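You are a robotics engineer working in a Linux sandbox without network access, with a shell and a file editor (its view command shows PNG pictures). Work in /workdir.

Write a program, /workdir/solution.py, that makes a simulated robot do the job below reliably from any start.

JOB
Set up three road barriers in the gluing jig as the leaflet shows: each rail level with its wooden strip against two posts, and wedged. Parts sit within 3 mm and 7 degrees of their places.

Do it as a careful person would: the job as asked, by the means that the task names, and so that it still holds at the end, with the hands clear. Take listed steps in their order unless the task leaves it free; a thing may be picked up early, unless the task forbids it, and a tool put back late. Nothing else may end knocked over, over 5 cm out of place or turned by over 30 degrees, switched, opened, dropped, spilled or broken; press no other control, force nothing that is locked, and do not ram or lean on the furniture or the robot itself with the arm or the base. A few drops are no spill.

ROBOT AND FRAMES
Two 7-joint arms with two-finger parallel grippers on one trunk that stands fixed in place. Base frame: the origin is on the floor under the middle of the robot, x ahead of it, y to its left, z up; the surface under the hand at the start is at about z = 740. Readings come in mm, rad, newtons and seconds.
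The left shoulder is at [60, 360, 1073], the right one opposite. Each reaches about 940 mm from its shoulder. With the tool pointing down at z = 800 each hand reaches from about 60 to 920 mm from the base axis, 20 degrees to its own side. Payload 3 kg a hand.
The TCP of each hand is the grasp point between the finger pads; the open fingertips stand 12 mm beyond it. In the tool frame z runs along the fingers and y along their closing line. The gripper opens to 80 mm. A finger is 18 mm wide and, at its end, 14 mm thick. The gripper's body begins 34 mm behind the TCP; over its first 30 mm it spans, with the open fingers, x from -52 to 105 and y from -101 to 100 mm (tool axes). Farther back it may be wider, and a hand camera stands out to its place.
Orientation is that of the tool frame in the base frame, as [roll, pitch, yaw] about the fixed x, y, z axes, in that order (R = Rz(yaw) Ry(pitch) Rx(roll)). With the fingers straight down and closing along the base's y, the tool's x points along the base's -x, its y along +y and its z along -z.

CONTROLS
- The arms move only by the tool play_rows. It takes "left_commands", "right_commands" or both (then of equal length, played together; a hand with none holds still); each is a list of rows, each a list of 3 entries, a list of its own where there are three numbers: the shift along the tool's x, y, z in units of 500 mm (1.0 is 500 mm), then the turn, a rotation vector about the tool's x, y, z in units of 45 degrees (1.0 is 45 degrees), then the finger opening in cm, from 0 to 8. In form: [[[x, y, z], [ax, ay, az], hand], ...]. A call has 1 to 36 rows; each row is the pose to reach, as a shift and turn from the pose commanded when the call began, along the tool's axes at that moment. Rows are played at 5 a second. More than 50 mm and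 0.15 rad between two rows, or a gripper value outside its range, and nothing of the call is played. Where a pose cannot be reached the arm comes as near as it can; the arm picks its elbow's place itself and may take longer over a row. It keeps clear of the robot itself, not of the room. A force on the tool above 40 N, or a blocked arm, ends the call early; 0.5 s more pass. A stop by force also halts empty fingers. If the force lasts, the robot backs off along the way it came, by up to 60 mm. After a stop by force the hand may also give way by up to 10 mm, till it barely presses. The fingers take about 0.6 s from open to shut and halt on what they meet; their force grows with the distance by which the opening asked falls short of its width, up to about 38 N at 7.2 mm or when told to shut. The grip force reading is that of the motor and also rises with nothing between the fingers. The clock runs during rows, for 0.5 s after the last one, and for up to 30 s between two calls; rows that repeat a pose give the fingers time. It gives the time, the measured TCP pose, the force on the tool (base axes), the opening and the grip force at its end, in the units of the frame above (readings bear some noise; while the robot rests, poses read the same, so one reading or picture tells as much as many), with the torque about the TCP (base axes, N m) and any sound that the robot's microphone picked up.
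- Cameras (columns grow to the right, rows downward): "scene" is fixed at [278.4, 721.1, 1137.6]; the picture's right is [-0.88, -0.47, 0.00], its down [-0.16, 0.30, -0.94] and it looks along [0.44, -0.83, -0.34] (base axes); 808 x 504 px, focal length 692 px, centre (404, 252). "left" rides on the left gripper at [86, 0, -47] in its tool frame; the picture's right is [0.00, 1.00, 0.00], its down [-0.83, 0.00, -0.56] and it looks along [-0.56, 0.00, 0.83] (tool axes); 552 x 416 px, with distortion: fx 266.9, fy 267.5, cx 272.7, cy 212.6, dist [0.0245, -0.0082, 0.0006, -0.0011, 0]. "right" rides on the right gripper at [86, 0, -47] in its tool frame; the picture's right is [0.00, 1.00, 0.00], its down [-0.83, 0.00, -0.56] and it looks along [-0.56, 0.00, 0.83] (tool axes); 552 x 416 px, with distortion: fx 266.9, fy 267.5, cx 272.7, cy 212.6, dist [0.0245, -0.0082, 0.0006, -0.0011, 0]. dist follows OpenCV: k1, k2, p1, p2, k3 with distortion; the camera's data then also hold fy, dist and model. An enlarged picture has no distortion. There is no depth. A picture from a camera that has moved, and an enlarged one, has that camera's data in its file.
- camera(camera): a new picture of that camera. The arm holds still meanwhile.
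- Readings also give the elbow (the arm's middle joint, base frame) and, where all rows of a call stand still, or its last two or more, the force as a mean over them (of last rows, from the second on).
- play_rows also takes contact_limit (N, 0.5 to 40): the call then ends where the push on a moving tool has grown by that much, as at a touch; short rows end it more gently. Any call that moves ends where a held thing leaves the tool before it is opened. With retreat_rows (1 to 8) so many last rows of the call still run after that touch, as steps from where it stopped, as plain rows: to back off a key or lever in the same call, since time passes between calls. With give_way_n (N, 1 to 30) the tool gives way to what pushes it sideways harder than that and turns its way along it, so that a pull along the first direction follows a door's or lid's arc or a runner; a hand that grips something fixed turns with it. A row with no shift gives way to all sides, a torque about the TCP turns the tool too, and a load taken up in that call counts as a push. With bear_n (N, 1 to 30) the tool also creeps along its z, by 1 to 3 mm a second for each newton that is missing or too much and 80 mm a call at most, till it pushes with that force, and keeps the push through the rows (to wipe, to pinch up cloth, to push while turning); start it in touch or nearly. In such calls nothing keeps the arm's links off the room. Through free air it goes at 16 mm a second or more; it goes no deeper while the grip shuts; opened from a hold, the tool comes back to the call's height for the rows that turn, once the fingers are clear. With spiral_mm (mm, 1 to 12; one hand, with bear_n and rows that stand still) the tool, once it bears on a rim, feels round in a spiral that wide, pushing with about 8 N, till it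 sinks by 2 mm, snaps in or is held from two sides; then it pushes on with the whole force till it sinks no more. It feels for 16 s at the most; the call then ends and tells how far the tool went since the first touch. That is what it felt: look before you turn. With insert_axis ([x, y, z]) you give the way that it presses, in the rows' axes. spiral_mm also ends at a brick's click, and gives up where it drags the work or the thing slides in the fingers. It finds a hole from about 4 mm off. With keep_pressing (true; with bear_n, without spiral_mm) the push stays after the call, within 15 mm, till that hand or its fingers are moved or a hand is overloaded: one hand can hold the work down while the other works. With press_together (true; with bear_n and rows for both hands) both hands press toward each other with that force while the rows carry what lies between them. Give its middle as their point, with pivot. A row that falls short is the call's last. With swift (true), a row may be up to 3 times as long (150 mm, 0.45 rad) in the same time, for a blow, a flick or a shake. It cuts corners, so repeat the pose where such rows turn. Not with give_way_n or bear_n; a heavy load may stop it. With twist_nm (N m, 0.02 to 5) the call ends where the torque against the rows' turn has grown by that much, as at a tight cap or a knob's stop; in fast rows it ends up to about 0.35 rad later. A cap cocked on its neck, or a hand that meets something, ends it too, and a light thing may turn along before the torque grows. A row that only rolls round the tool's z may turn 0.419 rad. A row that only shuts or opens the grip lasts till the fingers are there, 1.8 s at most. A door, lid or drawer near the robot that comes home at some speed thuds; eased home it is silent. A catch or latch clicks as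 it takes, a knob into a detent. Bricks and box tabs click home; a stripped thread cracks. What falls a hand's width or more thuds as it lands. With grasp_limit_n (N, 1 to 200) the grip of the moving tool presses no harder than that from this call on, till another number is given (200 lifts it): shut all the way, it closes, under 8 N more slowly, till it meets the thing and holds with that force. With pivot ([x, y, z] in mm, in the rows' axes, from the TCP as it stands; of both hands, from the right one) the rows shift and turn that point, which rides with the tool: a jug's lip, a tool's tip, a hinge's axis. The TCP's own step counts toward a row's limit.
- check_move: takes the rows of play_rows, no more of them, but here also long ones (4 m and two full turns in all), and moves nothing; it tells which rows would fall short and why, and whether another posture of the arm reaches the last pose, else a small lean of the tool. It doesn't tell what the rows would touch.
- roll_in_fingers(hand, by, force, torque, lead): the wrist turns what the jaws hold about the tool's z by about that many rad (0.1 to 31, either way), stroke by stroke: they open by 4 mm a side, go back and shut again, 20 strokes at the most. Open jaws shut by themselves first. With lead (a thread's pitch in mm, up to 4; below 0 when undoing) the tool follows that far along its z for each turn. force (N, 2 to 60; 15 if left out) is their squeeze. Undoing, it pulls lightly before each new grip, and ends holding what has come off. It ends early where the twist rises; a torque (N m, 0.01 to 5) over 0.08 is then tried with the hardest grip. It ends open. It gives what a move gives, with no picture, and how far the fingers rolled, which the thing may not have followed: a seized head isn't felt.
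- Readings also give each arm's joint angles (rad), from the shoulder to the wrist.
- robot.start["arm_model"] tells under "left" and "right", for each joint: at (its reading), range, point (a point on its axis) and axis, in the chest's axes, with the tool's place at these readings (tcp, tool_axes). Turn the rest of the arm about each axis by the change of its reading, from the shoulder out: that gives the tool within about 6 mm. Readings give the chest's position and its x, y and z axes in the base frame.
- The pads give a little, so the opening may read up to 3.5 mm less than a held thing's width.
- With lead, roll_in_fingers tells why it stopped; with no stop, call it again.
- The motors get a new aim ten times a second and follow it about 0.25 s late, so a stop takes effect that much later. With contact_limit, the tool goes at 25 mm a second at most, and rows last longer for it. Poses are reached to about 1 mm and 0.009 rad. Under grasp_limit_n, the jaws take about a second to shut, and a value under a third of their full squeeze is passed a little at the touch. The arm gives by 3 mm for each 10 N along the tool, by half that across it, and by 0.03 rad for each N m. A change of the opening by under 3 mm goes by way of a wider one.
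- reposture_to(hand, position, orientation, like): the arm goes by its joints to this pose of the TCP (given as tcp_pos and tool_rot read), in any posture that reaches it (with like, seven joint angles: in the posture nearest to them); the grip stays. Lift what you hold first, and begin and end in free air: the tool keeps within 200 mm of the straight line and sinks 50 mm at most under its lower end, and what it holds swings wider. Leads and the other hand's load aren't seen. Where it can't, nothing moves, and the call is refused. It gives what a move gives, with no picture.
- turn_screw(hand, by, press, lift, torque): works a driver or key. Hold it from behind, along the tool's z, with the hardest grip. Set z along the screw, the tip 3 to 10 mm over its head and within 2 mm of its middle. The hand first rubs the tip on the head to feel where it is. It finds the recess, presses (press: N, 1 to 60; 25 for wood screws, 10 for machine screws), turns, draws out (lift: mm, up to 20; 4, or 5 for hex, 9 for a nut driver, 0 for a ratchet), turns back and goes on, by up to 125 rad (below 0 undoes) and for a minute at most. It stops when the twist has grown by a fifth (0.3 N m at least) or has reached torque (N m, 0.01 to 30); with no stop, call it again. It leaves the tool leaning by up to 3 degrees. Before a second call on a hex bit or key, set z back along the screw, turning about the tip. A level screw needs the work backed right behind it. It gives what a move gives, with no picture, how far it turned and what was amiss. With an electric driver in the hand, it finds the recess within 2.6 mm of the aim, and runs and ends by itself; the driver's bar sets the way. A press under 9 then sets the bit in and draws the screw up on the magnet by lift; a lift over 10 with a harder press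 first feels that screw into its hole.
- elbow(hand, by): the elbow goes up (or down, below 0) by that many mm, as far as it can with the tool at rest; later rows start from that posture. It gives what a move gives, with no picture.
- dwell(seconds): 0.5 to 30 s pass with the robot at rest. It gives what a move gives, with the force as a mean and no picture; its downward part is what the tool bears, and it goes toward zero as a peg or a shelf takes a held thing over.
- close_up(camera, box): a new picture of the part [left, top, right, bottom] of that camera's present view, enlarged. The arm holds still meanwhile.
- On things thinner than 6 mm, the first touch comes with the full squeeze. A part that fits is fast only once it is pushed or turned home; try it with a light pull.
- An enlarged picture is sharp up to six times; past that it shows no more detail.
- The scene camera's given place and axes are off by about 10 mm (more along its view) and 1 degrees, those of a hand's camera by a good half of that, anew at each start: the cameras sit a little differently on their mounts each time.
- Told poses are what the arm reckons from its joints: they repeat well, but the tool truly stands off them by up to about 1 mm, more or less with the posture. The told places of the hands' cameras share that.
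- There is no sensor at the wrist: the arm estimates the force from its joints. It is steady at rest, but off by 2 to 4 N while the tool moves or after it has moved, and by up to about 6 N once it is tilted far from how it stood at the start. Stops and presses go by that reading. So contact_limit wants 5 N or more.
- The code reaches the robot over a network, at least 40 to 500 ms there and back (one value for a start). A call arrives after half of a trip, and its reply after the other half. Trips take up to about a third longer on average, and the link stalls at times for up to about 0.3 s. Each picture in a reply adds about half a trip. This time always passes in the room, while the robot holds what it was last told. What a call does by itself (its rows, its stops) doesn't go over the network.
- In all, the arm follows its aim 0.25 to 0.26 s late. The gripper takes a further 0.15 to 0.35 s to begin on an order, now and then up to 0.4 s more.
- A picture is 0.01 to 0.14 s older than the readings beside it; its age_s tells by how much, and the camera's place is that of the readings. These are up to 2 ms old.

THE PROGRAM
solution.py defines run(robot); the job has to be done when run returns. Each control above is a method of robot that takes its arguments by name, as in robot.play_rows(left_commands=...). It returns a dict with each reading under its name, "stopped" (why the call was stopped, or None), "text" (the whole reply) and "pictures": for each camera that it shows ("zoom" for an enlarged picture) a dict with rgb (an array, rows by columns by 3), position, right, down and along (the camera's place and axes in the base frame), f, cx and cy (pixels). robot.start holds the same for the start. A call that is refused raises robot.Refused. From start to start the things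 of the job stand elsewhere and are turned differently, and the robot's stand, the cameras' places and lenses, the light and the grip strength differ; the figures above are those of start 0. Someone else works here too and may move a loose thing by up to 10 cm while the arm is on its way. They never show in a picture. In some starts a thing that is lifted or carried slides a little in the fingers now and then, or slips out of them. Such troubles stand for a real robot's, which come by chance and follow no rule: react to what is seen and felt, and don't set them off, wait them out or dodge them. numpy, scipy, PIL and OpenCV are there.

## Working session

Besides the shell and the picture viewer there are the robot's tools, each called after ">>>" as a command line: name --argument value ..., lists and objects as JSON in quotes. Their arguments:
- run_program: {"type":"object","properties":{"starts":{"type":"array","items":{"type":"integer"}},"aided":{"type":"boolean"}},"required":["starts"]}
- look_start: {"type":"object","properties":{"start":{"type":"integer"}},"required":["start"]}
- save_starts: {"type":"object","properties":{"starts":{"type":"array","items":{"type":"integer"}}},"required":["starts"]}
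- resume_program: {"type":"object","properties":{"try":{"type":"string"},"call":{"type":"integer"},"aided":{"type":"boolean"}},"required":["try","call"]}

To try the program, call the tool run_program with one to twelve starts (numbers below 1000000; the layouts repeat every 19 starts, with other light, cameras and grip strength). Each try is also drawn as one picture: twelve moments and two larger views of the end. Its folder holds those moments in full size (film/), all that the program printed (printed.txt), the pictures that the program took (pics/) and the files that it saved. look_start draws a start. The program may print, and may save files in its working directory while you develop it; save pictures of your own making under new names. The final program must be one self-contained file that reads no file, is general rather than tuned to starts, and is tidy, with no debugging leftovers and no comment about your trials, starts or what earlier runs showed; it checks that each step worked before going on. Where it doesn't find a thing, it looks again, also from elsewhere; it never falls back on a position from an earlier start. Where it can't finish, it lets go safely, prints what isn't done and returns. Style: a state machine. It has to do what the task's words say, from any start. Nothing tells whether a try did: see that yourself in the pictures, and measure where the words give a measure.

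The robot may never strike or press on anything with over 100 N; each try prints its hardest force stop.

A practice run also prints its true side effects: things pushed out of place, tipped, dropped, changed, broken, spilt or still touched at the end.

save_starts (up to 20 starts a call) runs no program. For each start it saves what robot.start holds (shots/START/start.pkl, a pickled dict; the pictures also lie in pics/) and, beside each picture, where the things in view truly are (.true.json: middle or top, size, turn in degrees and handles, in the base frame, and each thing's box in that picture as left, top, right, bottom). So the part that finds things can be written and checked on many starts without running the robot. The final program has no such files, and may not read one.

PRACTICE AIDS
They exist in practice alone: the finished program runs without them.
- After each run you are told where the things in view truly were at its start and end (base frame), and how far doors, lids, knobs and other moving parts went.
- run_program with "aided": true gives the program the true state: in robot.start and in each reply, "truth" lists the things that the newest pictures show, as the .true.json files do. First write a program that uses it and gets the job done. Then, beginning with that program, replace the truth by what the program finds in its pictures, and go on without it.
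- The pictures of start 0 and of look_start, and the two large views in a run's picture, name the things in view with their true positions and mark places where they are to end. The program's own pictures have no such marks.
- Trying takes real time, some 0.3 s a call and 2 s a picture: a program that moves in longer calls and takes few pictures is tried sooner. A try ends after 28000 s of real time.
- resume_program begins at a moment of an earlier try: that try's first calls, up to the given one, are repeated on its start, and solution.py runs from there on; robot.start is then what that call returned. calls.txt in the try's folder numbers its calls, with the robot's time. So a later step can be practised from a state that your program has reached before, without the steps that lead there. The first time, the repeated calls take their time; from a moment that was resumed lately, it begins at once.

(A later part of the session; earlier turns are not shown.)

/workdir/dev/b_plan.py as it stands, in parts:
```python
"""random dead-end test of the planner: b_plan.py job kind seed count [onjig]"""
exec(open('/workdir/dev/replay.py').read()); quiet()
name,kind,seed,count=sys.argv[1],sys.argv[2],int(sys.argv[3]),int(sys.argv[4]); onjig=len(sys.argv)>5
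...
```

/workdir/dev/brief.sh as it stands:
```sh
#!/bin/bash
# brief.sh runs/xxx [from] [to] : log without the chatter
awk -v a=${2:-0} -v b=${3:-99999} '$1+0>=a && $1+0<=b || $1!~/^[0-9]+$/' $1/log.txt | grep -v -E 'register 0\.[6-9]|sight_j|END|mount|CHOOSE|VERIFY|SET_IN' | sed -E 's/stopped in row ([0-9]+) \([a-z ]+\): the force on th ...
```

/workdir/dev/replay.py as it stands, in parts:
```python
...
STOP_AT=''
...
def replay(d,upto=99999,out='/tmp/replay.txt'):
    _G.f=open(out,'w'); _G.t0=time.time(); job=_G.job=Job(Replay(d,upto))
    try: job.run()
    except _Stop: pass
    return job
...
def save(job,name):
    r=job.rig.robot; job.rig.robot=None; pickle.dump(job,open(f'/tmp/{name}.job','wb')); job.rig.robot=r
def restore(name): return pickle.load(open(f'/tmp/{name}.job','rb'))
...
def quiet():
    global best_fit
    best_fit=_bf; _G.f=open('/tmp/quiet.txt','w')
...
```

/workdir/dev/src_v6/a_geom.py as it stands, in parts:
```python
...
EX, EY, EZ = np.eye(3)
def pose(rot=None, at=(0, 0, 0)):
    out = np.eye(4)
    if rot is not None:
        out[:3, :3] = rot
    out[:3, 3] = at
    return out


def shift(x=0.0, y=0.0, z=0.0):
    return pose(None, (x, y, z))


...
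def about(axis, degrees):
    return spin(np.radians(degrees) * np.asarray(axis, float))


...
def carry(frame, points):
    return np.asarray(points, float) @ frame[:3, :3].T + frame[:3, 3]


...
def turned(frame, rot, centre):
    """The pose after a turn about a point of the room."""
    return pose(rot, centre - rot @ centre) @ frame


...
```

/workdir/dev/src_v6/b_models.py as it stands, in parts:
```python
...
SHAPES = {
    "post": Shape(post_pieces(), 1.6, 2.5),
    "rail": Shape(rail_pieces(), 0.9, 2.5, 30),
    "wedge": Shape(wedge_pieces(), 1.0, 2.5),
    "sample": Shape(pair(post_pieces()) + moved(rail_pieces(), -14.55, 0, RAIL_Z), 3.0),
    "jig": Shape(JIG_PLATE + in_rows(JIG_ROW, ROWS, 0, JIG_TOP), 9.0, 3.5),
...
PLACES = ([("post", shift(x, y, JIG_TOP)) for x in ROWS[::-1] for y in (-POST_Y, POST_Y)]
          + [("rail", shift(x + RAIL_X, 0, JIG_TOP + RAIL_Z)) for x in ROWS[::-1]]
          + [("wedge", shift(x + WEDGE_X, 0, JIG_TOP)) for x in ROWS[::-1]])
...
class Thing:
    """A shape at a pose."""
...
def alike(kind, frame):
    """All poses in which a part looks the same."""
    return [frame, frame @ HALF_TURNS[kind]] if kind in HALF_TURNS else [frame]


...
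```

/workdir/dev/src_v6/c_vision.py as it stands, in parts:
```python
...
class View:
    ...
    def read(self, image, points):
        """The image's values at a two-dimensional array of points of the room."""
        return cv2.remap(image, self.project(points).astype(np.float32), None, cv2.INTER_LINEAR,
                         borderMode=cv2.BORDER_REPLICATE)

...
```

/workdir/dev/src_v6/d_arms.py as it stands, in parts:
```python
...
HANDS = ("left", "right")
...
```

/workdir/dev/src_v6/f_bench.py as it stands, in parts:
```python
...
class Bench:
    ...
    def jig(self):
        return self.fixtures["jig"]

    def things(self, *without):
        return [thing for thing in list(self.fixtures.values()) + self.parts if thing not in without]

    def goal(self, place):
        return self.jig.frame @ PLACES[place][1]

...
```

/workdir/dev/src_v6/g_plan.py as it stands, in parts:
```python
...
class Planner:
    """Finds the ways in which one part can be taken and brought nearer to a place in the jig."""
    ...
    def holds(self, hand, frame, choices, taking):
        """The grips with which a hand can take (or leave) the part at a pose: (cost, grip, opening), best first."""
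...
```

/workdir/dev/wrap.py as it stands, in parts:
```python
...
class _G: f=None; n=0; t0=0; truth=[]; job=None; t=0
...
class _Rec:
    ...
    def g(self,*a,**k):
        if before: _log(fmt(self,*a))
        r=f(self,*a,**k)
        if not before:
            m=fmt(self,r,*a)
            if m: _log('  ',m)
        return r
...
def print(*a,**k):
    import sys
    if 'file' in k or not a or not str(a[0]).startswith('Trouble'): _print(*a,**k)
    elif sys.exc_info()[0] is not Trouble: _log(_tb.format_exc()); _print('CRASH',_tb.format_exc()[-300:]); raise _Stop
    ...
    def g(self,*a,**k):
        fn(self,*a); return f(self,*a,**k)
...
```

```bash
cd /workdir; dev/brief.sh runs/019_start11 140 275 | cut -c1-170; grep END runs/019_start11/log.txt | cut -c1-120
```

```text
140 105 update 0.94 wedge [852.3 180.1 774.5] tilt 0.0 yaw 0.1 moved 0.6 0.1
140 106 update 0.94 wedge [852.3 180.1 774.5] tilt 0.0 yaw 0.3 moved 0.4 0.2
140 106 recheck True 0.94 wedge [852.3 180.1 774.5] tilt 0.0 yaw 0.3
141 106 update 0.95 post [632.3 182.8 759.1] tilt 0.0 yaw 58.2 moved 0.6 0.1
141 106 recheck True 0.96 post [632.3 182.8 759.1] tilt 0.0 yaw 58.2
142 107 update 0.69 post [673.9 312.9 763.9] tilt 15.2 yaw 84.9 moved 0.3 0.4
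142 107 recheck True 0.89 post [673.2 312.5 764.6] tilt 17.2 yaw 84.7
143 107 update 0.83 post [859.5 253.1 767.1] tilt 0.0 yaw -3.9 moved 0.5 0.1
143 107 recheck True 0.84 post [859.5 253.1 767.1] tilt 0.0 yaw -3.9
144 108 update 0.88 post [791.6 266.1 767.1] tilt 0.0 yaw 80.7 moved 0.5 0.0
144 108 recheck True 0.88 post [791.6 266.1 767.1] tilt 0.0 yaw 80.7
145 109 update 0.87 post [859.7 327. 767.1] tilt 0.0 yaw 3.0 moved 0.5 0.0
145 109 recheck True 0.87 post [859.7 327. 767.1] tilt 0.0 yaw 3.0
146 109 update 0.83 post [749.9 419.5 759.1] tilt 0.0 yaw -253.1 moved 0.4 0.1
146 109 recheck True 0.83 post [749.9 419.5 759.1] tilt 0.0 yaw -253.2
146 115 doubts 
146 117 FETCH right post [632.3 182.8 759.1] tilt 0.0 yaw 58.2 cost 47 grip [0. 2. 33.] w22 open 36 lean 30 place 0 goal [865. -89. 761.]
153 125 update 0.82 post [631.7 183.7 759.1] tilt 0.0 yaw 58.2 moved 1.1 0.0
153 125 recheck True 0.96 post [631.8 183.6 761.1] tilt 0.2 yaw 58.2
155 127 feel right False short [0.7 -0.1 0.6] F [-3. -1.1 0.6] w 36.5
157 129 shut right -> 21.8 F [-2.8 -0.7 0.6] grip 38.3
158 130 feel right False short [-0.1 -0. 0.6] F [-0.7 -1.3 -2.6] w 21.8
160 131 STOP stopped in row 3 (right hand): the held thing left the tool; the commanded pose is now the measured one
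160 131 TROUBLE the right arm was stopped: stopped in row 3 (right hand): the held thing left the tool; the commanded pose is now the measured one
160 131 RECOVER
162 133 feel right False short [-1.8 1.8 -0.4] F [-0.8 -1.8 -1.8] w 7.9
163 133 TAKE_STOCK
169 139 untwist left q [0.1 -0. -0. 2.1 0. 1. -0.4] off 0.6 0.4
171 141 look_over_jig 0.74 jig [789.6 -19.5 765.5] tilt 0.0 yaw -0.0 moved 0.9 0.0
178 148 look_over_jig 0.74 jig [789.1 -19.1 766.8] tilt 0.1 yaw -0.1 moved 0.8 0.1
178 149 SEARCH
184 156 track 0.76 post board [789.4 255.5 755.4] tilt 0.0 yaw 0.1 moved 0.2 0.2
185 156 update 0.90 wedge [753.8 131.5 765.6] tilt 0.2 yaw 60.9 moved 0.3 0.0
185 156 recheck True 0.95 wedge [753.8 131.5 765.6] tilt 0.2 yaw 60.9
186 157 update 0.96 wedge [728.9 210.7 774.5] tilt 0.0 yaw -231.2 moved 0.2 0.1
186 157 recheck True 0.86 wedge [728.9 210.7 774.5] tilt 0.0 yaw -231.2
187 157 update 0.84 wedge [852.1 180.1 774.5] tilt 0.0 yaw 0.2 moved 0.2 0.0
187 157 recheck True 0.88 wedge [852.1 180.1 774.5] tilt 0.0 yaw 0.2
188 158 update 0.77 post [673.1 312.6 764.6] tilt 17.2 yaw 84.7 moved 0.2 0.0
188 158 recheck True 0.78 post [672.9 312.5 765.] tilt 17.3 yaw 84.7
189 159 update 0.84 post [859.5 253. 767.1] tilt 0.0 yaw -3.8 moved 0.1 0.0
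189 159 recheck True 0.84 post [859.5 253. 767.1] tilt 0.0 yaw -3.8
190 159 update 0.90 post [791.6 266.2 767.1] tilt 0.0 yaw 80.6 moved 0.1 0.0
190 159 recheck True 0.90 post [791.6 266.2 767.1] tilt 0.0 yaw 80.6
191 160 update 0.87 post [749.9 419.8 759.1] tilt 0.0 yaw -253.2 moved 0.3 0.0
191 160 recheck True 0.86 post [749.9 419.8 759.1] tilt 0.0 yaw -253.2
192 162 recognise post at [711. 472. 752.]: 0.44 post [741.5 479.8 759.1] tilt 0.0 yaw -173.8
193 163 recognise post at [612. 184. 752.]: 0.96 post [623.6 185.2 759.1] tilt 0.0 yaw 67.6
193 163 doubts 
193 165 FETCH right post [623.6 185.2 759.1] tilt 0.0 yaw 67.6 cost 47 grip [0. 2. 33.] w22 open 36 lean 30 place 0 goal [865. -89. 761.]
200 172 update 0.00 post [623.6 185.2 759.1] tilt 0.0 yaw 67.6 moved 0.0 0.0
200 173 recognise post at [624. 185. 752.]: 0.36 post [607.4 189.2 755.8] tilt 103.5 yaw -21.7
200 173 recheck False 0.92 post [623.6 185.2 759.1] tilt 0.0 yaw 67.6
200 173 SEARCH
206 179 track 0.77 post board [788.9 255.4 755.4] tilt 0.0 yaw 0.1 moved 0.7 0.2
207 180 update 0.89 wedge [753.6 131.4 765.6] tilt 0.2 yaw 60.9 moved 0.2 0.0
207 180 recheck True 0.94 wedge [753.6 131.4 765.6] tilt 0.2 yaw 60.9
208 181 update 0.96 wedge [728.6 210.5 774.4] tilt 0.0 yaw -231.3 moved 0.3 0.1
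208 181 recheck True 0.76 wedge [728.6 210.5 774.4] tilt 0.0 yaw -231.3
209 181 update 0.81 wedge [851.8 179.9 774.4] tilt 0.0 yaw 0.2 moved 0.4 0.0
209 181 recheck True 0.69 wedge [851.8 179.9 774.4] tilt 0.0 yaw 0.2
210 182 update 0.78 post [672.6 312.2 765.] tilt 17.3 yaw 84.6 moved 0.4 0.0
210 182 recheck True 0.77 post [672.7 312.3 764.7] tilt 17.3 yaw 84.6
211 182 update 0.82 post [859.1 252.9 767.1] tilt 0.0 yaw -3.8 moved 0.4 0.0
211 182 recheck True 0.82 post [859.1 252.9 767.1] tilt 0.0 yaw -3.8
212 183 update 0.88 post [791.3 265.9 767.1] tilt 0.0 yaw 80.6 moved 0.4 0.0
212 183 recheck True 0.88 post [791.3 265.9 767.1] tilt 0.0 yaw 80.6
213 183 update 0.85 post [859.4 326.9 767.1] tilt 0.0 yaw 3.1 moved 0.3 0.0
213 183 recheck True 0.85 post [859.4 326.9 767.1] tilt 0.0 yaw 3.1
214 184 update 0.89 post [749.7 419.4 759.1] tilt 0.0 yaw -253.1 moved 0.5 0.1
214 184 recheck True 0.89 post [749.7 419.3 759.1] tilt 0.0 yaw -253.1
215 186 recognise post at [708. 475. 752.]: 0.46 post [742.4 478.1 759.1] tilt 0.0 yaw 16.1
216 187 recognise post at [568. 203. 752.]: 0.94 post [576.4 205. 759.1] tilt 0.0 yaw 67.6
216 187 doubts 
216 190 FETCH right post [576.4 205. 759.1] tilt 0.0 yaw 67.6 cost 47 grip [0. 2. 33.] w22 open 36 lean 30 place 0 goal [865. -89. 761.]
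223 197 update 0.82 post [575.8 205.9 759.1] tilt 0.0 yaw 67.6 moved 1.1 0.0
223 197 recheck True 0.95 post [575.9 205.8 761.1] tilt 0.2 yaw 67.6
225 199 feel right False short [0.7 -0.1 -0.4] F [-2.5 0.1 -0.4] w 36.0
227 202 shut right -> 21.8 F [-3.1 -0.7 -0.1] grip 38.7
228 203 feel right False short [0. 0.4 -0.4] F [-3.5 -0.2 -1.9] w 21.8
234 212 load 2 0.83 post [861.3 -87.8 853.2] tilt 10.5 yaw -179.5
235 214 feel right False short [0.1 0. 0.5] F [-0.4 -2.4 2.] w 21.8
237 217 load 2 0.79 post [861. -88.6 790.3] tilt 9.9 yaw -180.1
238 218 feel right TOUCH3 short [1.2 -0.7 1.3] F [-2.4 0.1 0.9] w 21.8
240 220 load 2 0.81 post [862. -89.3 779.4] tilt 10.0 yaw -180.1
242 222 feel right False short [0.1 -0.2 0.2] F [-0.7 1.1 -1.] w 29.8
246 415 FETCH left post [672.7 312.3 764.7] tilt 17.3 yaw 84.6 cost 39 grip [0. -1. 33.] w22 open 36 lean 7 place None goal [530. 20. 740.]
253 429 update 0.86 post [672.9 313.1 764.7] tilt 17.3 yaw 84.4 moved 0.8 0.2
253 429 recheck True 0.90 post [673.1 313.1 764.3] tilt 17.7 yaw 84.6
255 431 feel left False short [-0.2 -0.5 0.4] F [0.2 2.9 0.5] w 36.0
257 434 shut left -> 21.8 F [0.8 2.8 0.6] grip 38.6
258 435 feel left False short [0.2 -0.4 0.5] F [0.4 1.3 -1.7] w 21.8
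259 436 SET_DOWN
262 440 load 2 0.73 post [529.6 20.6 851.2] tilt 0.5 yaw 60.4
263 443 feel left False short [0.3 -0.4 0.4] F [1. 1.9 1.2] w 21.8
265 445 load 2 0.78 post [529.6 20.1 771.5] tilt 1.7 yaw 59.9
266 446 feel left TOUCH3 short [0.6 0.3 6.4] F [0.1 2.3 3.] w 21.8
268 448 feel left False short [0.5 -0.3 0.] F [0.9 1.1 0.1] w 29.8
271 450 update 0.80 post [530.3 20.6 760.4] tilt 0.0 yaw 59.9 moved 0.7 0.0
271 450 recheck True 0.86 post [530.8 20.3 759.1] tilt 0.0 yaw 59.7
271 649 FETCH left post [859.1 252.9 767.1] tilt 0.0 yaw -3.8 cost 54 grip [-11. 0. 35.] w11 open 25 lean 10 place None goal [440. 80. 740.]
273 660 update 0.91 post [858.9 253.3 767.1] tilt 0.0 yaw -4.1 moved 0.4 0.3
273 660 recheck True 0.91 post [858.9 253.3 767.1] tilt 0.0 yaw -4.2
275 662 feel left False short [-0.3 0.6 0.6] F [0.8 1.2 0.8] w 25.2
619 2906 END jig [789.  -19.2 766.1] tilt 0.0 yaw -0.0 None
619 2906 END post board [789.4 255.8 755.4] tilt 0.0 yaw -0.1 None
619 2906 END rail board [ 788.6 -303.5  754.2] tilt 0.0 yaw -0.0 None
619 2906 END leaflet [1044.4   12.9  875.7] tilt 0.0 yaw 13.1 None
619 2906 END sample [ 867.1 -303.8  767.1] tilt 0.0 yaw -0.1 None
619 2906 END post [865.  -89.6 776.5] tilt 0.0 yaw 0.0 0
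```

View /workdir/runs/019_start11/film.png

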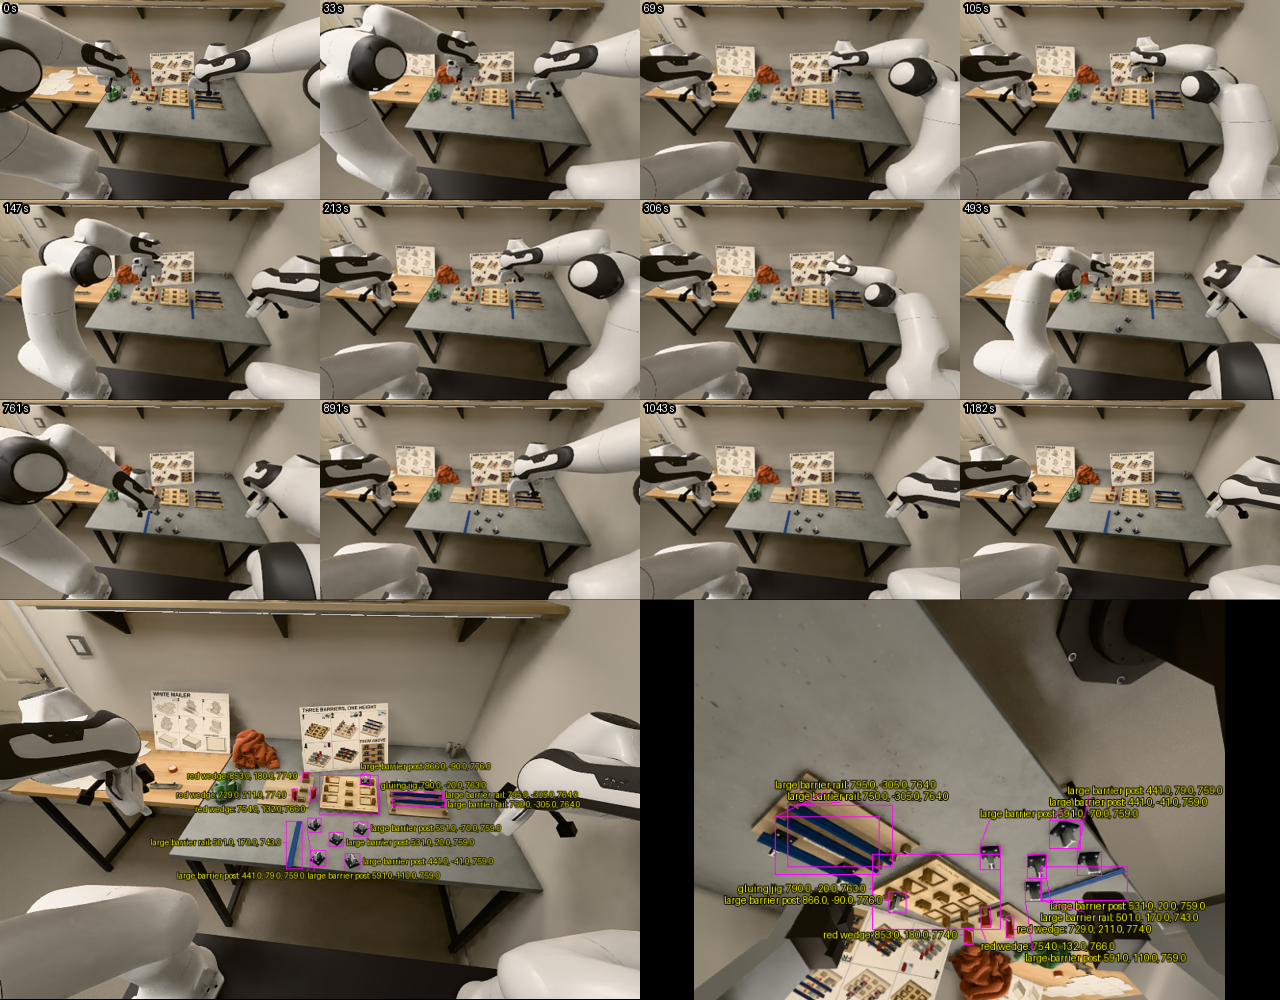

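```bash
cd /workdir; cat dev/lib.py; cat dev/b_plan.py; cat dev/ed.py; export OMP_NUM_THREADS=1; cat > /tmp/r11.py <<'E'
exec(open('/workdir/dev/replay.py').read())
import sys
run,upto,name=sys.argv[1],int(sys.argv[2]),sys.argv[3]
if len(sys.argv)>4: STOP_AT=sys.argv[4]
job=replay('/workdir/runs/'+run,upto,f'/tmp/{name}.txt')
for v in job.wide_views: v._layers={}
save(job,name); print(name,_G.n)
E
(python3 /tmp/r11.py 019_start11 147 s11 choose &
python3 /tmp/r11.py 019_start9 420 s9 & wait); dev/brief.sh runs/019_start9 405 460 | grep -v -E 'update|post|wedge' | cut -c1-150; grep -E 'rail \[ ?52' runs/019_start9/log.txt | cut -c1-130
```

```text
import sys,glob,pickle,time,os
exec(compile(''.join(open(f).read() for f in sorted(glob.glob(os.environ.get('SRC','/workdir/src')+'/*.py'))),'/workdir/dev/all.py','exec'))
open('/workdir/dev/all.py','w').write(''.join(open(f).read() for f in sorted(glob.glob(os.environ.get('SRC','/workdir/src')+'/*.py'))))
np.set_printoptions(suppress=True,precision=2,linewidth=200)
_dense={}
def draw(v,things,txt='',col=(0,255,255)):
    im=v.rgb.copy()
    for t in things:
        if id(t.shape) not in _dense: _dense[id(t.shape)]=Shape([(s.corners,s.material) for s in t.shape.solids],.3 if t.shape.radius<120 else 1.5,30)
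        sh=_dense[id(t.shape)]
        p=sh.points[~sh.hides(sh.points,carry(inverse(t.frame),v.eye))]
        uv=v.project(carry(t.frame,p)); uv=uv[v.covers(uv,1)].round().astype(int)
        im[uv[:,1],uv[:,0]]=col
    cv2.putText(im,txt,(3,14),0,.5,(255,255,0))
    return im
def show(ims,cols=3,scale=1,out='/tmp/m.png'):
    ims=[cv2.resize(i if i.ndim==3 else np.dstack([i]*3),(int(552*scale),int(416*scale)),interpolation=cv2.INTER_AREA) for i in ims]
    while len(ims)%cols: ims.append(ims[0]*0)
    cv2.imwrite(out,np.vstack([np.hstack(ims[i:i+cols]) for i in range(0,len(ims),cols)])[...,::-1])
KINDS={'large barrier post':'post','large barrier rail':'rail','red wedge':'wedge','finished sample barrier':'sample','gluing jig':'jig','post board':'post board','rail board':'rail board','barrier leaflet':'leaflet'}
def truths(s):
    seen={}
    for d in pickle.load(open(f'/workdir/runs/006_start{s}/log.pkl','rb')):
        for t in d['truth']:
            if 'centre' in t: seen[(t['name'],tuple(round(c/4) for c in t['centre']))]=t
    return list(seen.values())
def as_thing(t):
    k=KINDS[t['name']]; R=about(EZ,t['yaw']+90); th=Thing(k,pose(R,np.array(t['centre'])-R@SHAPES[k].middle)); th.tilt=t['tilt']
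    if not t['tilt'] and k!='rail': th.frame[2,3]=t['foot_top_z'][0]
    return th
def old_mount(s,h):
    P=pickle.load(open(f'/workdir/runs/006_start{s}/cal.pk','rb')); h=h[0]
    return pose(spin(np.array([P[h+k] for k in 'abc'])/200),[P[h+k] for k in 'xyz'])
"""random dead-end test of the planner: b_plan.py job kind seed count [onjig]"""
exec(open('/workdir/dev/replay.py').read()); quiet()
name,kind,seed,count=sys.argv[1],sys.argv[2],int(sys.argv[3]),int(sys.argv[4]); onjig=len(sys.argv)>5
job=restore(name); b=job.bench
for t in b.things(): t.shape=SHAPES[t.kind]
def dropped(t):
    t.frame[2,3]+=b.table+80-t.bottom
    while t.bottom>b.table+.01 and min(o.gaps(t.skin[::2]).min() for o in b.things())>.3: t.frame[2,3]-=.5
    return t
def scene(i):
    rng=np.random.default_rng(seed*1000+i)
    place=int(rng.choice([p for p in range(12) if PLACES[p][0]==kind]))
    b.parts=[Thing(PLACES[p][0],b.goal(p)) for p in range(place)]
    b.parts+=[Thing(k,b.fixtures[n].frame@f) for n,k,f in HOLDERS if k=='wedge'!=kind]
    b.failures=[]; b.cloth_give=6; job.set_downs=[]; job.moves=0
    while 1:
        rest=LYING[kind][rng.integers(len(LYING[kind]))]
        R=about(EZ,rng.uniform(0,360))@rest
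        if onjig: R=spin(rng.normal(0,.3 if kind!='rail' else .05,3))@R; at=b.jig.middle+rng.uniform(-110,110,3)
        else: at=np.array([rng.uniform(430,b.jig.middle[0]+130),b.jig.middle[1]+rng.uniform(-400,450),0])
        t=dropped(Thing(kind,pose(R,at-R@SHAPES[kind].middle)))
        if np.linalg.norm(b.cloth[:,:2]-t.middle[:2],axis=1).min()<30 or t.middle[0]>830: continue
        if onjig:
            near=[o for o in b.things() if np.linalg.norm(o.middle-t.middle)<o.shape.radius+t.shape.radius+40]
            P=np.vstack([o.skin for o in near]); P=P[(np.linalg.norm(P-t.middle,axis=1)<t.shape.radius+60)&(P[:,2]>b.table+5)]
            for k in range(700):
                u=t.at(shift(*rng.normal(0,1.2,3)-(0,0,.5))@turned(t.frame,spin(rng.normal(0,1,3)*(.05 if kind!='rail' else .012)+(kind=='rail')*t.frame[:3,1]*rng.normal(0,.08)),t.middle))
                Q=P[np.linalg.norm(P-u.middle,axis=1)<t.shape.radius]
                if u.middle[2]<t.middle[2] and u.bottom>b.table and(not len(Q) or u.gaps(Q).min()>0): t=u
        if onjig or abs(b.floor([t.middle])[0,2]-t.bottom)<1: break
    b.parts.append(t); return t,place
if __name__=='__main__' and count:
  for i in eval(os.environ.get("ONLY","range(count)")):
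    t,place=scene(i); s='%2d place %d %s:'%(i,place,_desc(t)); t0=time.time(); _G.t0=t0
    for step in range(16):
        try: job.choose()
        except Trouble: s+=' DEAD'; break
        p=job.plan; s+=' %s%s%d'%(p.hand[0],'' if p.part is t else '*'+p.part.kind,p.cost)+('>t%d'%tilt(p.goal) if p.place is None else '')
        if p.place is not None:
            p.part.frame=b.goal(p.place)
            if len(b.empty_places())<12-place: break
            continue
        f=p.goal
        if p.part.kind!='rail' and tilt(f)<45: f=pose(about(EZ,heading(f[:,0])),(*f[:2,3],b.table))
        elif np.allclose(f[2,:3],p.part.frame[2,:3]) or p.part.kind=='rail' and abs(f[2,2])>.9:
            s+='='
        p.part.frame=f; job.set_downs.append((p.part.kind,p.part.middle))
    else: s+=' LOOP'
    print(s,'%.0fs'%(time.time()-t0),flush=True)
def sub(f,*pairs):
    import glob
    p=glob.glob(f'/workdir/src/{f}_*.py')[0] if len(f)==1 else f
    s=open(p).read()
    for a,b in zip(pairs[::2],pairs[1::2]):
        assert s.count(a)==1,(s.count(a),a)
        s=s.replace(a,b)
    open(p,'w').write(s)
def between(f,a,b,new):
    import glob
    p=glob.glob(f'/workdir/src/{f}_*.py')[0]; s=open(p).read()
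    assert s.count(a)==1,(s.count(a),a)
    i=s.index(a); j=s.index(b,i+1); open(p,'w').write(s[:i]+new+s[j:])
s11 146
s9 420
406 485 load 2 0.85 rail [687. -119.3 784.2] tilt 179.7 yaw -179.9
408 487 feel left False short [0.3 -0.3 -0.3] F [-0.8 0.6 -1.] w 14.0
412 491 INSPECT
414 494 untwist left q [-0. -0. 0.1 2.1 0. 1. -0.4] off 0.3 0.2
416 497 look_over_jig 0.85 jig [689.8 -119.4 765.4] tilt 0.1 yaw 0.1 moved 0.3 0.1
421 503 look_over_jig 0.77 jig [689.5 -118.2 764.5] tilt 0.0 yaw -0.1 moved 1.6 0.1
421 515 TROUBLE no rail can be brought to its place
421 515 RECOVER
421 515 TAKE_STOCK
426 523 look_over_jig 0.84 jig [689.9 -119.5 765.6] tilt 0.1 yaw 0.1 moved 0.5 0.1
431 529 look_over_jig 0.76 jig [690. -117.9 764.6] tilt 0.0 yaw -0.1 moved 1.6 0.1
431 533 SURVEY
434 537 track 0.72 rail board [690.4 -423.8 753.7] tilt 0.0 yaw 3.1 moved 0.6 0.1
434 537 track 0.74 sample [768.3 -419.6 766.6] tilt 0.0 yaw 3.1 moved 0.6 0.1
435 538 recognise rail at [551. -484. 752.]: 0.83 rail [527.7 -490.5 745.1] tilt 87.1 yaw -227.1
438 541 track 0.66 jig [690.1 -119.4 765.6] tilt 0.0 yaw -0.1 moved 0.3 0.2
438 541 track 0.71 rail board [689.8 -424. 753.7] tilt 0.0 yaw 3.1 moved 0.0 0.1
439 543 recheck True 0.87 rail [527.4 -491.4 747.6] tilt 87.2 yaw -226.9
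451 559 track 0.64 jig [690.3 -120.1 765.6] tilt 0.0 yaw 0.2 moved 0.9 0.1
454 573 doubts 
454 574 FETCH right rail [527.4 -491.4 747.6] tilt 87.2 yaw -226.9 cost 47 grip [9. 38. 0.] w21 open 35 lean 4 place 8 goal [623. -119. 784.] HANDOVER
457 582 recheck True 0.67 rail [526.5 -492.3 747.5] tilt 87.2 yaw -227.0
459 584 feel right False short [-0.1 -0.7 1.1] F [-2. -0.8 0.5] w 34.8
109   86    recognise rail at [ 550. -484.  752.]: 0.91 rail [ 528.3 -491.   744.7] tilt 92.7 yaw -46.9
123  105    recognise rail at [ 518. -486.  752.]: 0.79 rail [ 528.6 -492.7  744. ] tilt 93.5 yaw -48.0
435  538    recognise rail at [ 551. -484.  752.]: 0.83 rail [ 527.7 -490.5  745.1] tilt 87.1 yaw -227.1
439  542      update 0.80 rail [ 528.2 -492.2  745. ] tilt 87.1 yaw -226.6 moved 1.8 0.5
439  543      update 0.87 rail [ 527.4 -491.4  747.6] tilt 87.2 yaw -226.9 moved 0.3 0.0
439  543    recheck True 0.87 rail [ 527.4 -491.4  747.6] tilt 87.2 yaw -226.9
454  574 FETCH right rail [ 527.4 -491.4  747.6] tilt 87.2 yaw -226.9 cost 47 grip [ 9. 38.  0.] w21 open 35 lean 4 place 8 goal [
457  582      update 0.92 rail [ 526.5 -492.3  747.5] tilt 87.2 yaw -227.0 moved 1.2 0.0
457  582    recheck True 0.67 rail [ 526.5 -492.3  747.5] tilt 87.2 yaw -227.0
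```

```bash
cd /workdir; export OMP_NUM_THREADS=1; cat > /tmp/reach.py <<'E'
exec(open('/workdir/dev/replay.py').read()); quiet()
job=restore('s11'); b=job.bench
for t in b.things(): t.shape=SHAPES[t.kind]
f0={n:t.frame.copy() for n,t in b.fixtures.items()}; J=b.jig.frame[:2,3].copy(); b.cloth=b.cloth[:0]; b.wall=-800
def best(place):
    kind=PLACES[place][0]
    b.parts=[Thing(PLACES[p][0],b.goal(p)) for p in range(place)]
    P=Planner(job.rig,b,Thing(kind,b.goal(place))); firm=[g for g in P.grips if g.firm]; seat=b.goal(place)
    for lean in (0,4,7,10) if kind=='post' else (0,):
        s=np.sign(seat[0,0])
        leant=turned(seat,about(seat[:3,1],-lean*s),carry(seat,s*P.part.shape.low*EX))
        o=[(c,h,g) for h in HANDS for goal in alike(kind,leant) for c,g,_ in P.holds(h,goal,firm,False)]
        if o: c,h,g=min(o,key=lambda x:x[0]); return '%s%d/%d/n%d'%(h[0],c,lean,len(o))
    return '--'
for yaw in eval(sys.argv[1]):
  for x in (790,765,745):
    for y in (-170,-70,-20,30):
        for n,t in b.fixtures.items(): t.frame=shift(x-J[0],y-J[1])@f0[n]
        b.jig.frame=b.jig.frame@pose(about(EZ,yaw))
        print(yaw,x,y,' '.join('%-10s'%best(p) for p in ((0,1,6,9,2,3) if yaw==0 else (4,5,8,11) if yaw==180 else range(12))),flush=True)
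E
python3 /tmp/reach.py '(0,180)' > /tmp/o1 & python3 /tmp/reach.py '(45,90)' >/tmp/o2 & wait; cat /tmp/o1 /tmp/o2
```

```text
0 790 -170 r9/4/n50   r11/10/n50 r11/0/n24  r3/0/n18   r2/0/n114  r3/0/n72  
0 790 -70 r12/7/n30  --         --         r4/0/n12   r2/0/n88   l9/0/n86  
0 790 -20 r13/10/n24 --         --         r5/0/n18   r3/0/n72   l5/0/n70  
0 790 30 --         l11/10/n42 --         l5/0/n18   r6/0/n64   l3/0/n78  
0 765 -170 r5/0/n86   r9/4/n62   r2/0/n180  r2/0/n22   r2/0/n128  r2/0/n96  
0 765 -70 r11/0/n40  r15/10/n38 r7/0/n56   r3/0/n24   r2/0/n96   r5/0/n132 
0 765 -20 r9/4/n46   l10/7/n58  r16/0/n8   r4/0/n30   r2/0/n90   l2/0/n124 
0 765 30 r11/7/n32  l9/4/n64   l12/0/n16  l4/0/n30   r3/0/n122  l2/0/n102 
0 745 -170 r2/0/n94   r6/0/n64   r2/0/n222  r2/0/n22   r2/0/n128  r2/0/n142 
0 745 -70 r4/0/n70   r12/4/n72  r3/0/n116  r3/0/n34   r2/0/n104  r3/0/n150 
0 745 -20 r7/0/n54   l11/0/n46  r5/0/n94   r3/0/n36   r2/0/n134  l2/0/n142 
0 745 30 r12/0/n24  l6/0/n70   l5/0/n88   l3/0/n30   r2/0/n138  l2/0/n142 
180 790 -170 r9/4/n58   r6/0/n82   --         r4/0/n15  
180 790 -70 r15/10/n30 r12/0/n30  --         r9/0/n7   
180 790 -20 l11/7/n50  r10/4/n46  --         r15/0/n5  
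180 790 30 l9/4/n58   r13/7/n28  --         l13/0/n5  
180 765 -170 r5/0/n66   r2/0/n94   r4/0/n166  r3/0/n15  
180 765 -70 r11/4/n88  r4/0/n70   r10/0/n40  r4/0/n11  
180 765 -20 l9/0/n54   r6/0/n54   --         r9/0/n16  
180 765 30 l5/0/n66   r10/0/n30  --         l7/0/n15  
180 745 -170 r2/0/n82   r2/0/n110  r2/0/n212  r2/0/n19  
180 745 -70 l8/0/n100  r2/0/n78   r4/0/n102  r3/0/n15  
180 745 -20 l5/0/n72   r3/0/n62   r7/0/n68   r4/0/n22  
180 745 30 l2/0/n82   r5/0/n70   l6/0/n66   l4/0/n16  
45 790 -170 r15/4/n16  r3/0/n108  r4/0/n72   r2/0/n142  r2/0/n96   r2/0/n190  r3/0/n136  r2/0/n272  r2/0/n328  r3/0/n11   r2/0/n13   r2/0/n16  
45 790 -70 --         l2/0/n30   r9/0/n40   l2/0/n142  r2/0/n96   l1/0/n190  l4/0/n28   r2/0/n250  r2/0/n354  r4/0/n6    r2/0/n11   r2/0/n13  
45 790 -20 --         l2/0/n38   l29/0/n2   l1/0/n134  r3/0/n96   l1/0/n182  l2/0/n40   l1/0/n202  l1/0/n362  r5/0/n6    r3/0/n11   r2/0/n31  
45 790 30 l29/7/n2   l1/0/n38   l7/0/n18   l1/0/n56   l5/0/n90   l1/0/n166  l2/0/n54   l1/0/n70   l1/0/n356  l9/0/n15   r3/0/n31   r2/0/n36  
45 765 -170 r8/0/n40   r2/0/n132  r2/0/n80   r2/0/n174  r2/0/n112  r2/0/n198  r2/0/n220  r2/0/n306  r2/0/n384  r2/0/n11   r2/0/n13   r2/0/n19  
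45 765 -70 r15/10/n16 l1/0/n84   r5/0/n64   l1/0/n158  r2/0/n122  l1/0/n222  l2/0/n102  l1/0/n314  l1/0/n418  r3/0/n9    r2/0/n13   r2/0/n16  
45 765 -20 l29/0/n2   l1/0/n38   l6/0/n72   l1/0/n150  r2/0/n122  l1/0/n206  l1/0/n58   l1/0/n290  l1/0/n406  r4/0/n21   r2/0/n33   r2/0/n36  
45 765 30 l8/0/n18   l1/0/n46   l5/0/n26   l1/0/n112  r2/0/n126  l1/0/n206  l1/0/n70   l1/0/n220  l1/0/n402  l4/0/n28   r3/0/n37   r2/0/n42  
45 745 -170 r4/0/n72   r2/0/n140  r2/0/n96   r2/0/n194  r2/0/n126  r2/0/n212  r2/0/n268  r2/0/n342  r2/0/n392  r2/0/n13   r2/0/n16   r2/0/n19  
45 745 -70 r13/4/n28  l1/0/n124  r2/0/n90   l1/0/n182  r2/0/n124  l1/0/n220  l1/0/n206  l1/0/n362  l1/0/n442  r3/0/n11   r2/0/n25   r2/0/n35  
45 745 -20 l7/0/n18   l1/0/n46   l5/0/n90   l1/0/n166  r2/0/n132  l1/0/n224  l1/0/n78   l1/0/n356  l1/0/n452  r3/0/n31   r2/0/n36   r2/0/n45  
45 745 30 l5/0/n26   l1/0/n46   l4/0/n58   l1/0/n158  r2/0/n128  l1/0/n206  l1/0/n88   l1/0/n312  l1/0/n436  l3/0/n32   r2/0/n40   r2/0/n47  
90 790 -170 r5/0/n58   r1/0/n180  r3/0/n72   r1/0/n180  r2/0/n72   r1/0/n114  r1/0/n244  r1/0/n222  r1/0/n232  r3/0/n22   r3/0/n28   r3/0/n30  
90 790 -70 l9/0/n52   l1/0/n220  r5/0/n50   r1/0/n196  r4/0/n56   r1/0/n196  r1/0/n272  r1/0/n264  r1/0/n240  r5/0/n24   r3/0/n19   r3/0/n25  
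90 790 -20 l5/0/n46   l1/0/n196  r9/0/n56   r1/0/n220  r5/0/n58   r1/0/n196  l1/0/n264  r1/0/n272  r1/0/n246  l5/0/n20   r5/0/n21   r3/0/n19  
90 790 30 l4/0/n58   l1/0/n196  l6/0/n42   l1/0/n200  r7/0/n52   r1/0/n204  l1/0/n246  l1/0/n272  r1/0/n258  l3/0/n19   l5/0/n23   r4/0/n22  
90 765 -170 r4/0/n72   r1/0/n212  r2/0/n72   r1/0/n196  r2/0/n88   r1/0/n158  r1/0/n308  r1/0/n264  r1/0/n264  r3/0/n25   r3/0/n28   r3/0/n30  
90 765 -70 l5/0/n100  l1/0/n204  r4/0/n74   r1/0/n212  r2/0/n72   r1/0/n212  r1/0/n352  r1/0/n320  r1/0/n282  r3/0/n28   r3/0/n28   r3/0/n28  
90 765 -20 l4/0/n78   l1/0/n228  r5/0/n100  r1/0/n204  r4/0/n76   r1/0/n212  l1/0/n348  r1/0/n340  r1/0/n308  l3/0/n31   r3/0/n30   r3/0/n24  
90 765 30 l3/0/n72   l1/0/n212  l4/0/n82   l1/0/n228  r5/0/n100  r1/0/n208  l1/0/n312  l1/0/n340  r1/0/n348  l3/0/n29   l3/0/n30   r3/0/n29  
90 745 -170 r2/0/n82   r1/0/n212  r1/0/n88   r1/0/n212  r1/0/n88   r1/0/n150  r1/0/n348  r1/0/n312  r1/0/n280  r3/0/n31   r3/0/n28   r3/0/n30  
90 745 -70 l4/0/n112  l1/0/n220  r2/0/n114  r1/0/n222  r2/0/n88   r1/0/n228  r1/0/n392  r1/0/n376  r1/0/n340  l3/0/n32   r3/0/n33   r3/0/n28  
90 745 -20 l3/0/n114  l1/0/n222  r4/0/n112  r1/0/n220  r2/0/n102  r1/0/n226  l1/0/n396  r1/0/n400  r1/0/n368  l3/0/n33   r3/0/n32   r3/0/n33  
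90 745 30 l2/0/n88   l1/0/n212  l4/0/n114  l1/0/n220  r4/0/n128  r1/0/n220  l1/0/n366  l1/0/n400  r1/0/n384  l3/0/n34   r3/0/n33   r3/0/n34  
```

```bash
cd /workdir; head -40 runs/019_start12/log.txt | cut -c1-140; grep -n -E 'FIND_FIX|find_fixture|SURVEY' runs/019_start10/log.txt | head -12 | cut -c1-140; sed -n 1,80p src/a_geom.py
```

```text
  0    0 CALIBRATE
  4    4      sight_jaws 0.62 jaws [ 364.1  513.  1054. ] tilt 170.3 yaw -55.0 moved 0.1 0.4
 10    8 ELBOW right [-23.8, -382.0, 1388.1] [ 0.1 -0.5 -0.1  2.7  0.   0.9 -0.7] [ 436. -358. 1025.]
 12    9 ELBOW right [-48.9, -389.1, 1380.0] [ 0.1 -0.6 -0.2  2.8  0.   0.9 -0.8] [ 421. -373. 1031.]
 16   13      sight_jaws 0.62 jaws [ 406.  -387.7 1034.1] tilt 170.3 yaw 49.9 moved 0.1 0.1
 20   16 ELBOW right [-73.1, -395.1, 1368.9] [ 0.1 -0.7 -0.3  2.8 -0.   0.9 -1. ] [ 405. -389. 1038.]
 22   17 ELBOW right [-46.0, -389.1, 1380.2] [ 0.1 -0.6 -0.2  2.7  0.   0.9 -0.8] [ 424. -370. 1037.]
 24   18 ELBOW right [-18.8, -383.0, 1388.9] [ 0.1 -0.5 -0.1  2.7  0.   0.9 -0.7] [ 443. -349. 1036.]
 32   23      find_fixture 0.35 jig [ 672.3 -113.4  765.6] tilt 0.0 yaw -16.1 moved 0.7 0.1
 32   23      find_fixture 0.35 jig [ 670.  -112.6  765.6] tilt 0.0 yaw -13.0 moved 1.0 1.0
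 33   25      sight_jig 0.39 jig [ 672.4 -111.6  763.2] tilt 0.2 yaw -15.1 moved 1.3 1.0
 34   26      sight_jig 0.44 jig [ 671.4 -112.   765.6] tilt 0.3 yaw -15.0 moved 6.5 1.2
 39   30      find_fixture 0.45 jig [ 646.1 -107.5  765.6] tilt 0.0 yaw -14.8 moved 2.7 0.8
 39   30      find_fixture 0.41 jig [ 676.5 -113.2  765.6] tilt 0.0 yaw -14.6 moved 5.2 1.4
 40   32      sight_jig 0.42 jig [ 649.  -110.1  760.8] tilt 0.5 yaw -14.1 moved 1.3 0.9
 41   33      sight_jig 0.38 jig [ 669.6 -113.8  768.9] tilt 1.1 yaw -14.8 moved 0.7 1.1
 47   38      find_fixture 0.28 jig [700.8  -6.9 765.6] tilt 0.0 yaw -16.2 moved 1.6 0.2
 47   38      find_fixture 0.37 jig [ 672.2 -112.8  765.6] tilt 0.0 yaw -14.7 moved 1.1 0.7
 48   40      sight_jig 0.42 jig [ 670.3 -115.2  764. ] tilt 0.6 yaw -14.8 moved 5.9 0.6
 49   41      sight_jig 0.37 jig [ 672.  -112.6  767.5] tilt 1.3 yaw -15.6 moved 4.1 2.4
 49   41 TROUBLE the jig is not in sight
 49   41 RECOVER
 49   41 TAKE_STOCK
 49   41 CALIBRATE
 53   44      sight_jaws 0.62 jaws [ 363.7  513.  1053.7] tilt 170.4 yaw -54.9 moved 0.3 0.4
 66   51      sight_jaws 0.62 jaws [ 405.8 -387.8 1033.8] tilt 170.2 yaw 49.8 moved 0.2 0.1
 79   59      find_fixture 0.36 jig [ 671.7 -113.6  765.6] tilt 0.0 yaw -15.2 moved 1.3 1.2
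 79   60      find_fixture 0.43 jig [ 671.7 -112.2  765.6] tilt 0.0 yaw -14.8 moved 2.6 0.8
 80   61      sight_jig 0.37 jig [ 671.4 -111.4  764.7] tilt 1.0 yaw -15.8 moved 5.4 1.4
 81   62      sight_jig 0.40 jig [ 670.8 -114.5  768.5] tilt 1.3 yaw -14.8 moved 3.7 1.3
 86   67      find_fixture 0.37 jig [ 669.7 -110.1  765.6] tilt 0.0 yaw -12.4 moved 0.2 0.4
 86   67      find_fixture 0.43 jig [ 673.8 -112.6  765.6] tilt 0.0 yaw -15.2 moved 1.2 0.8
 87   68      sight_jig 0.51 jig [ 648.1 -109.   763.7] tilt 0.8 yaw -15.3 moved 5.8 1.7
 88   69      sight_jig 0.46 jig [ 671.8 -111.7  765.4] tilt 0.2 yaw -14.9 moved 3.5 0.4
 95   73 ELBOW right [-51.9, -385.9, 1379.0] [ 0.1 -0.6 -0.2  2.8  0.   0.9 -0.8] [ 416. -365. 1037.]
 97   73 ELBOW right [-73.1, -392.0, 1370.0] [ 0.1 -0.7 -0.2  2.8 -0.   0.9 -1. ] [ 405. -389. 1038.]
100   76      sight_jig 0.44 jig [ 674.2 -114.5  764.3] tilt 1.3 yaw -14.7 moved 2.8 1.9
102   78      sight_jig 0.41 jig [ 672.2 -111.5  763.5] tilt 0.5 yaw -15.9 moved 2.7 0.6
104   80      sight_jig 0.40 jig [ 671.9 -112.3  763.5] tilt 0.2 yaw -15.0 moved 1.1 0.3
106   82      sight_jig 0.43 jig [ 671.3 -112.3  765.2] tilt 0.8 yaw -15.1 moved 1.0 0.8
9: 36   22      find_fixture 0.69 jig [638.6 -71.5 765.6] tilt 0.0 yaw 0.2 moved 0.6 0.2
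10: 36   23      find_fixture 0.64 jig [639.7 -67.7 765.6] tilt 0.0 yaw 0.5 moved 1.8 1.5
11: 74   52 FIND_FIXTURES
12: 74   52      find_fixture 0.69 post board [641.  205.4 755. ] tilt 0.0 yaw -0.2 moved 2.1 0.2
13: 74   52      find_fixture 0.68 rail board [ 640.1 -355.4  753.8] tilt 0.0 yaw -0.1 moved 0.9 0.1
14: 74   53      find_fixture 0.94 leaflet [929.5   2.5 875.3] tilt 0.0 yaw -3.6 moved 4.7 0.4
15: 74   53      find_fixture 0.72 sample [ 718.6 -355.5  766.7] tilt 0.0 yaw -0.1 moved 0.5 0.1
21:100   71 SURVEY
"""Sets up three road barriers in the gluing jig: six posts, three rails, three wedges.

Every part is found by fitting its solid model to the hand cameras' pictures, carried by a
grasp that is checked against a model of the bench, measured again in the fingers, set in
by touch and looked at once more before the state machine goes on.
Lengths are in mm; a pose is a 4 x 4 matrix.
"""
import itertools
from collections import namedtuple
from contextlib import suppress

import cv2
import numpy as np
from scipy.optimize import least_squares
from scipy.spatial import ConvexHull, cKDTree
from scipy.spatial.transform import Rotation

# ---------------------------------------------------------------- poses

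EX, EY, EZ = np.eye(3)


def pose(rot=None, at=(0, 0, 0)):
    out = np.eye(4)
    if rot is not None:
        out[:3, :3] = rot
    out[:3, 3] = at
    return out


def shift(x=0.0, y=0.0, z=0.0):
    return pose(None, (x, y, z))


def spin(vector):
    """The rotation matrix of a rotation vector."""
    return cv2.Rodrigues(np.asarray(vector, float))[0]


def about(axis, degrees):
    return spin(np.radians(degrees) * np.asarray(axis, float))


def rotvec(rot):
    return Rotation.from_matrix(rot).as_rotvec()


def inverse(frame):
    return pose(frame[:3, :3].T, -frame[:3, :3].T @ frame[:3, 3])


def carry(frame, points):
    return np.asarray(points, float) @ frame[:3, :3].T + frame[:3, 3]


def unit(vector):
    return vector / np.maximum(np.linalg.norm(vector, axis=-1, keepdims=True), 1e-12)


def cross(a, b):
    return a[..., [1, 2, 0]] * b[..., [2, 0, 1]] - a[..., [2, 0, 1]] * b[..., [1, 2, 0]]


def apart(a, b):
    """How far two poses lie apart, in mm and degrees."""
    cosine = (np.sum(a[:3, :3] * b[:3, :3]) - 1) / 2
    return np.linalg.norm(a[:3, 3] - b[:3, 3]), np.degrees(np.arccos(np.clip(cosine, -1, 1)))


def heading(vector):
    return np.degrees(np.arctan2(vector[1], vector[0]))


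def turned(frame, rot, centre):
    """The pose after a turn about a point of the room."""
    return pose(rot, centre - rot @ centre) @ frame


# ---------------------------------------------------------------- solid models
```

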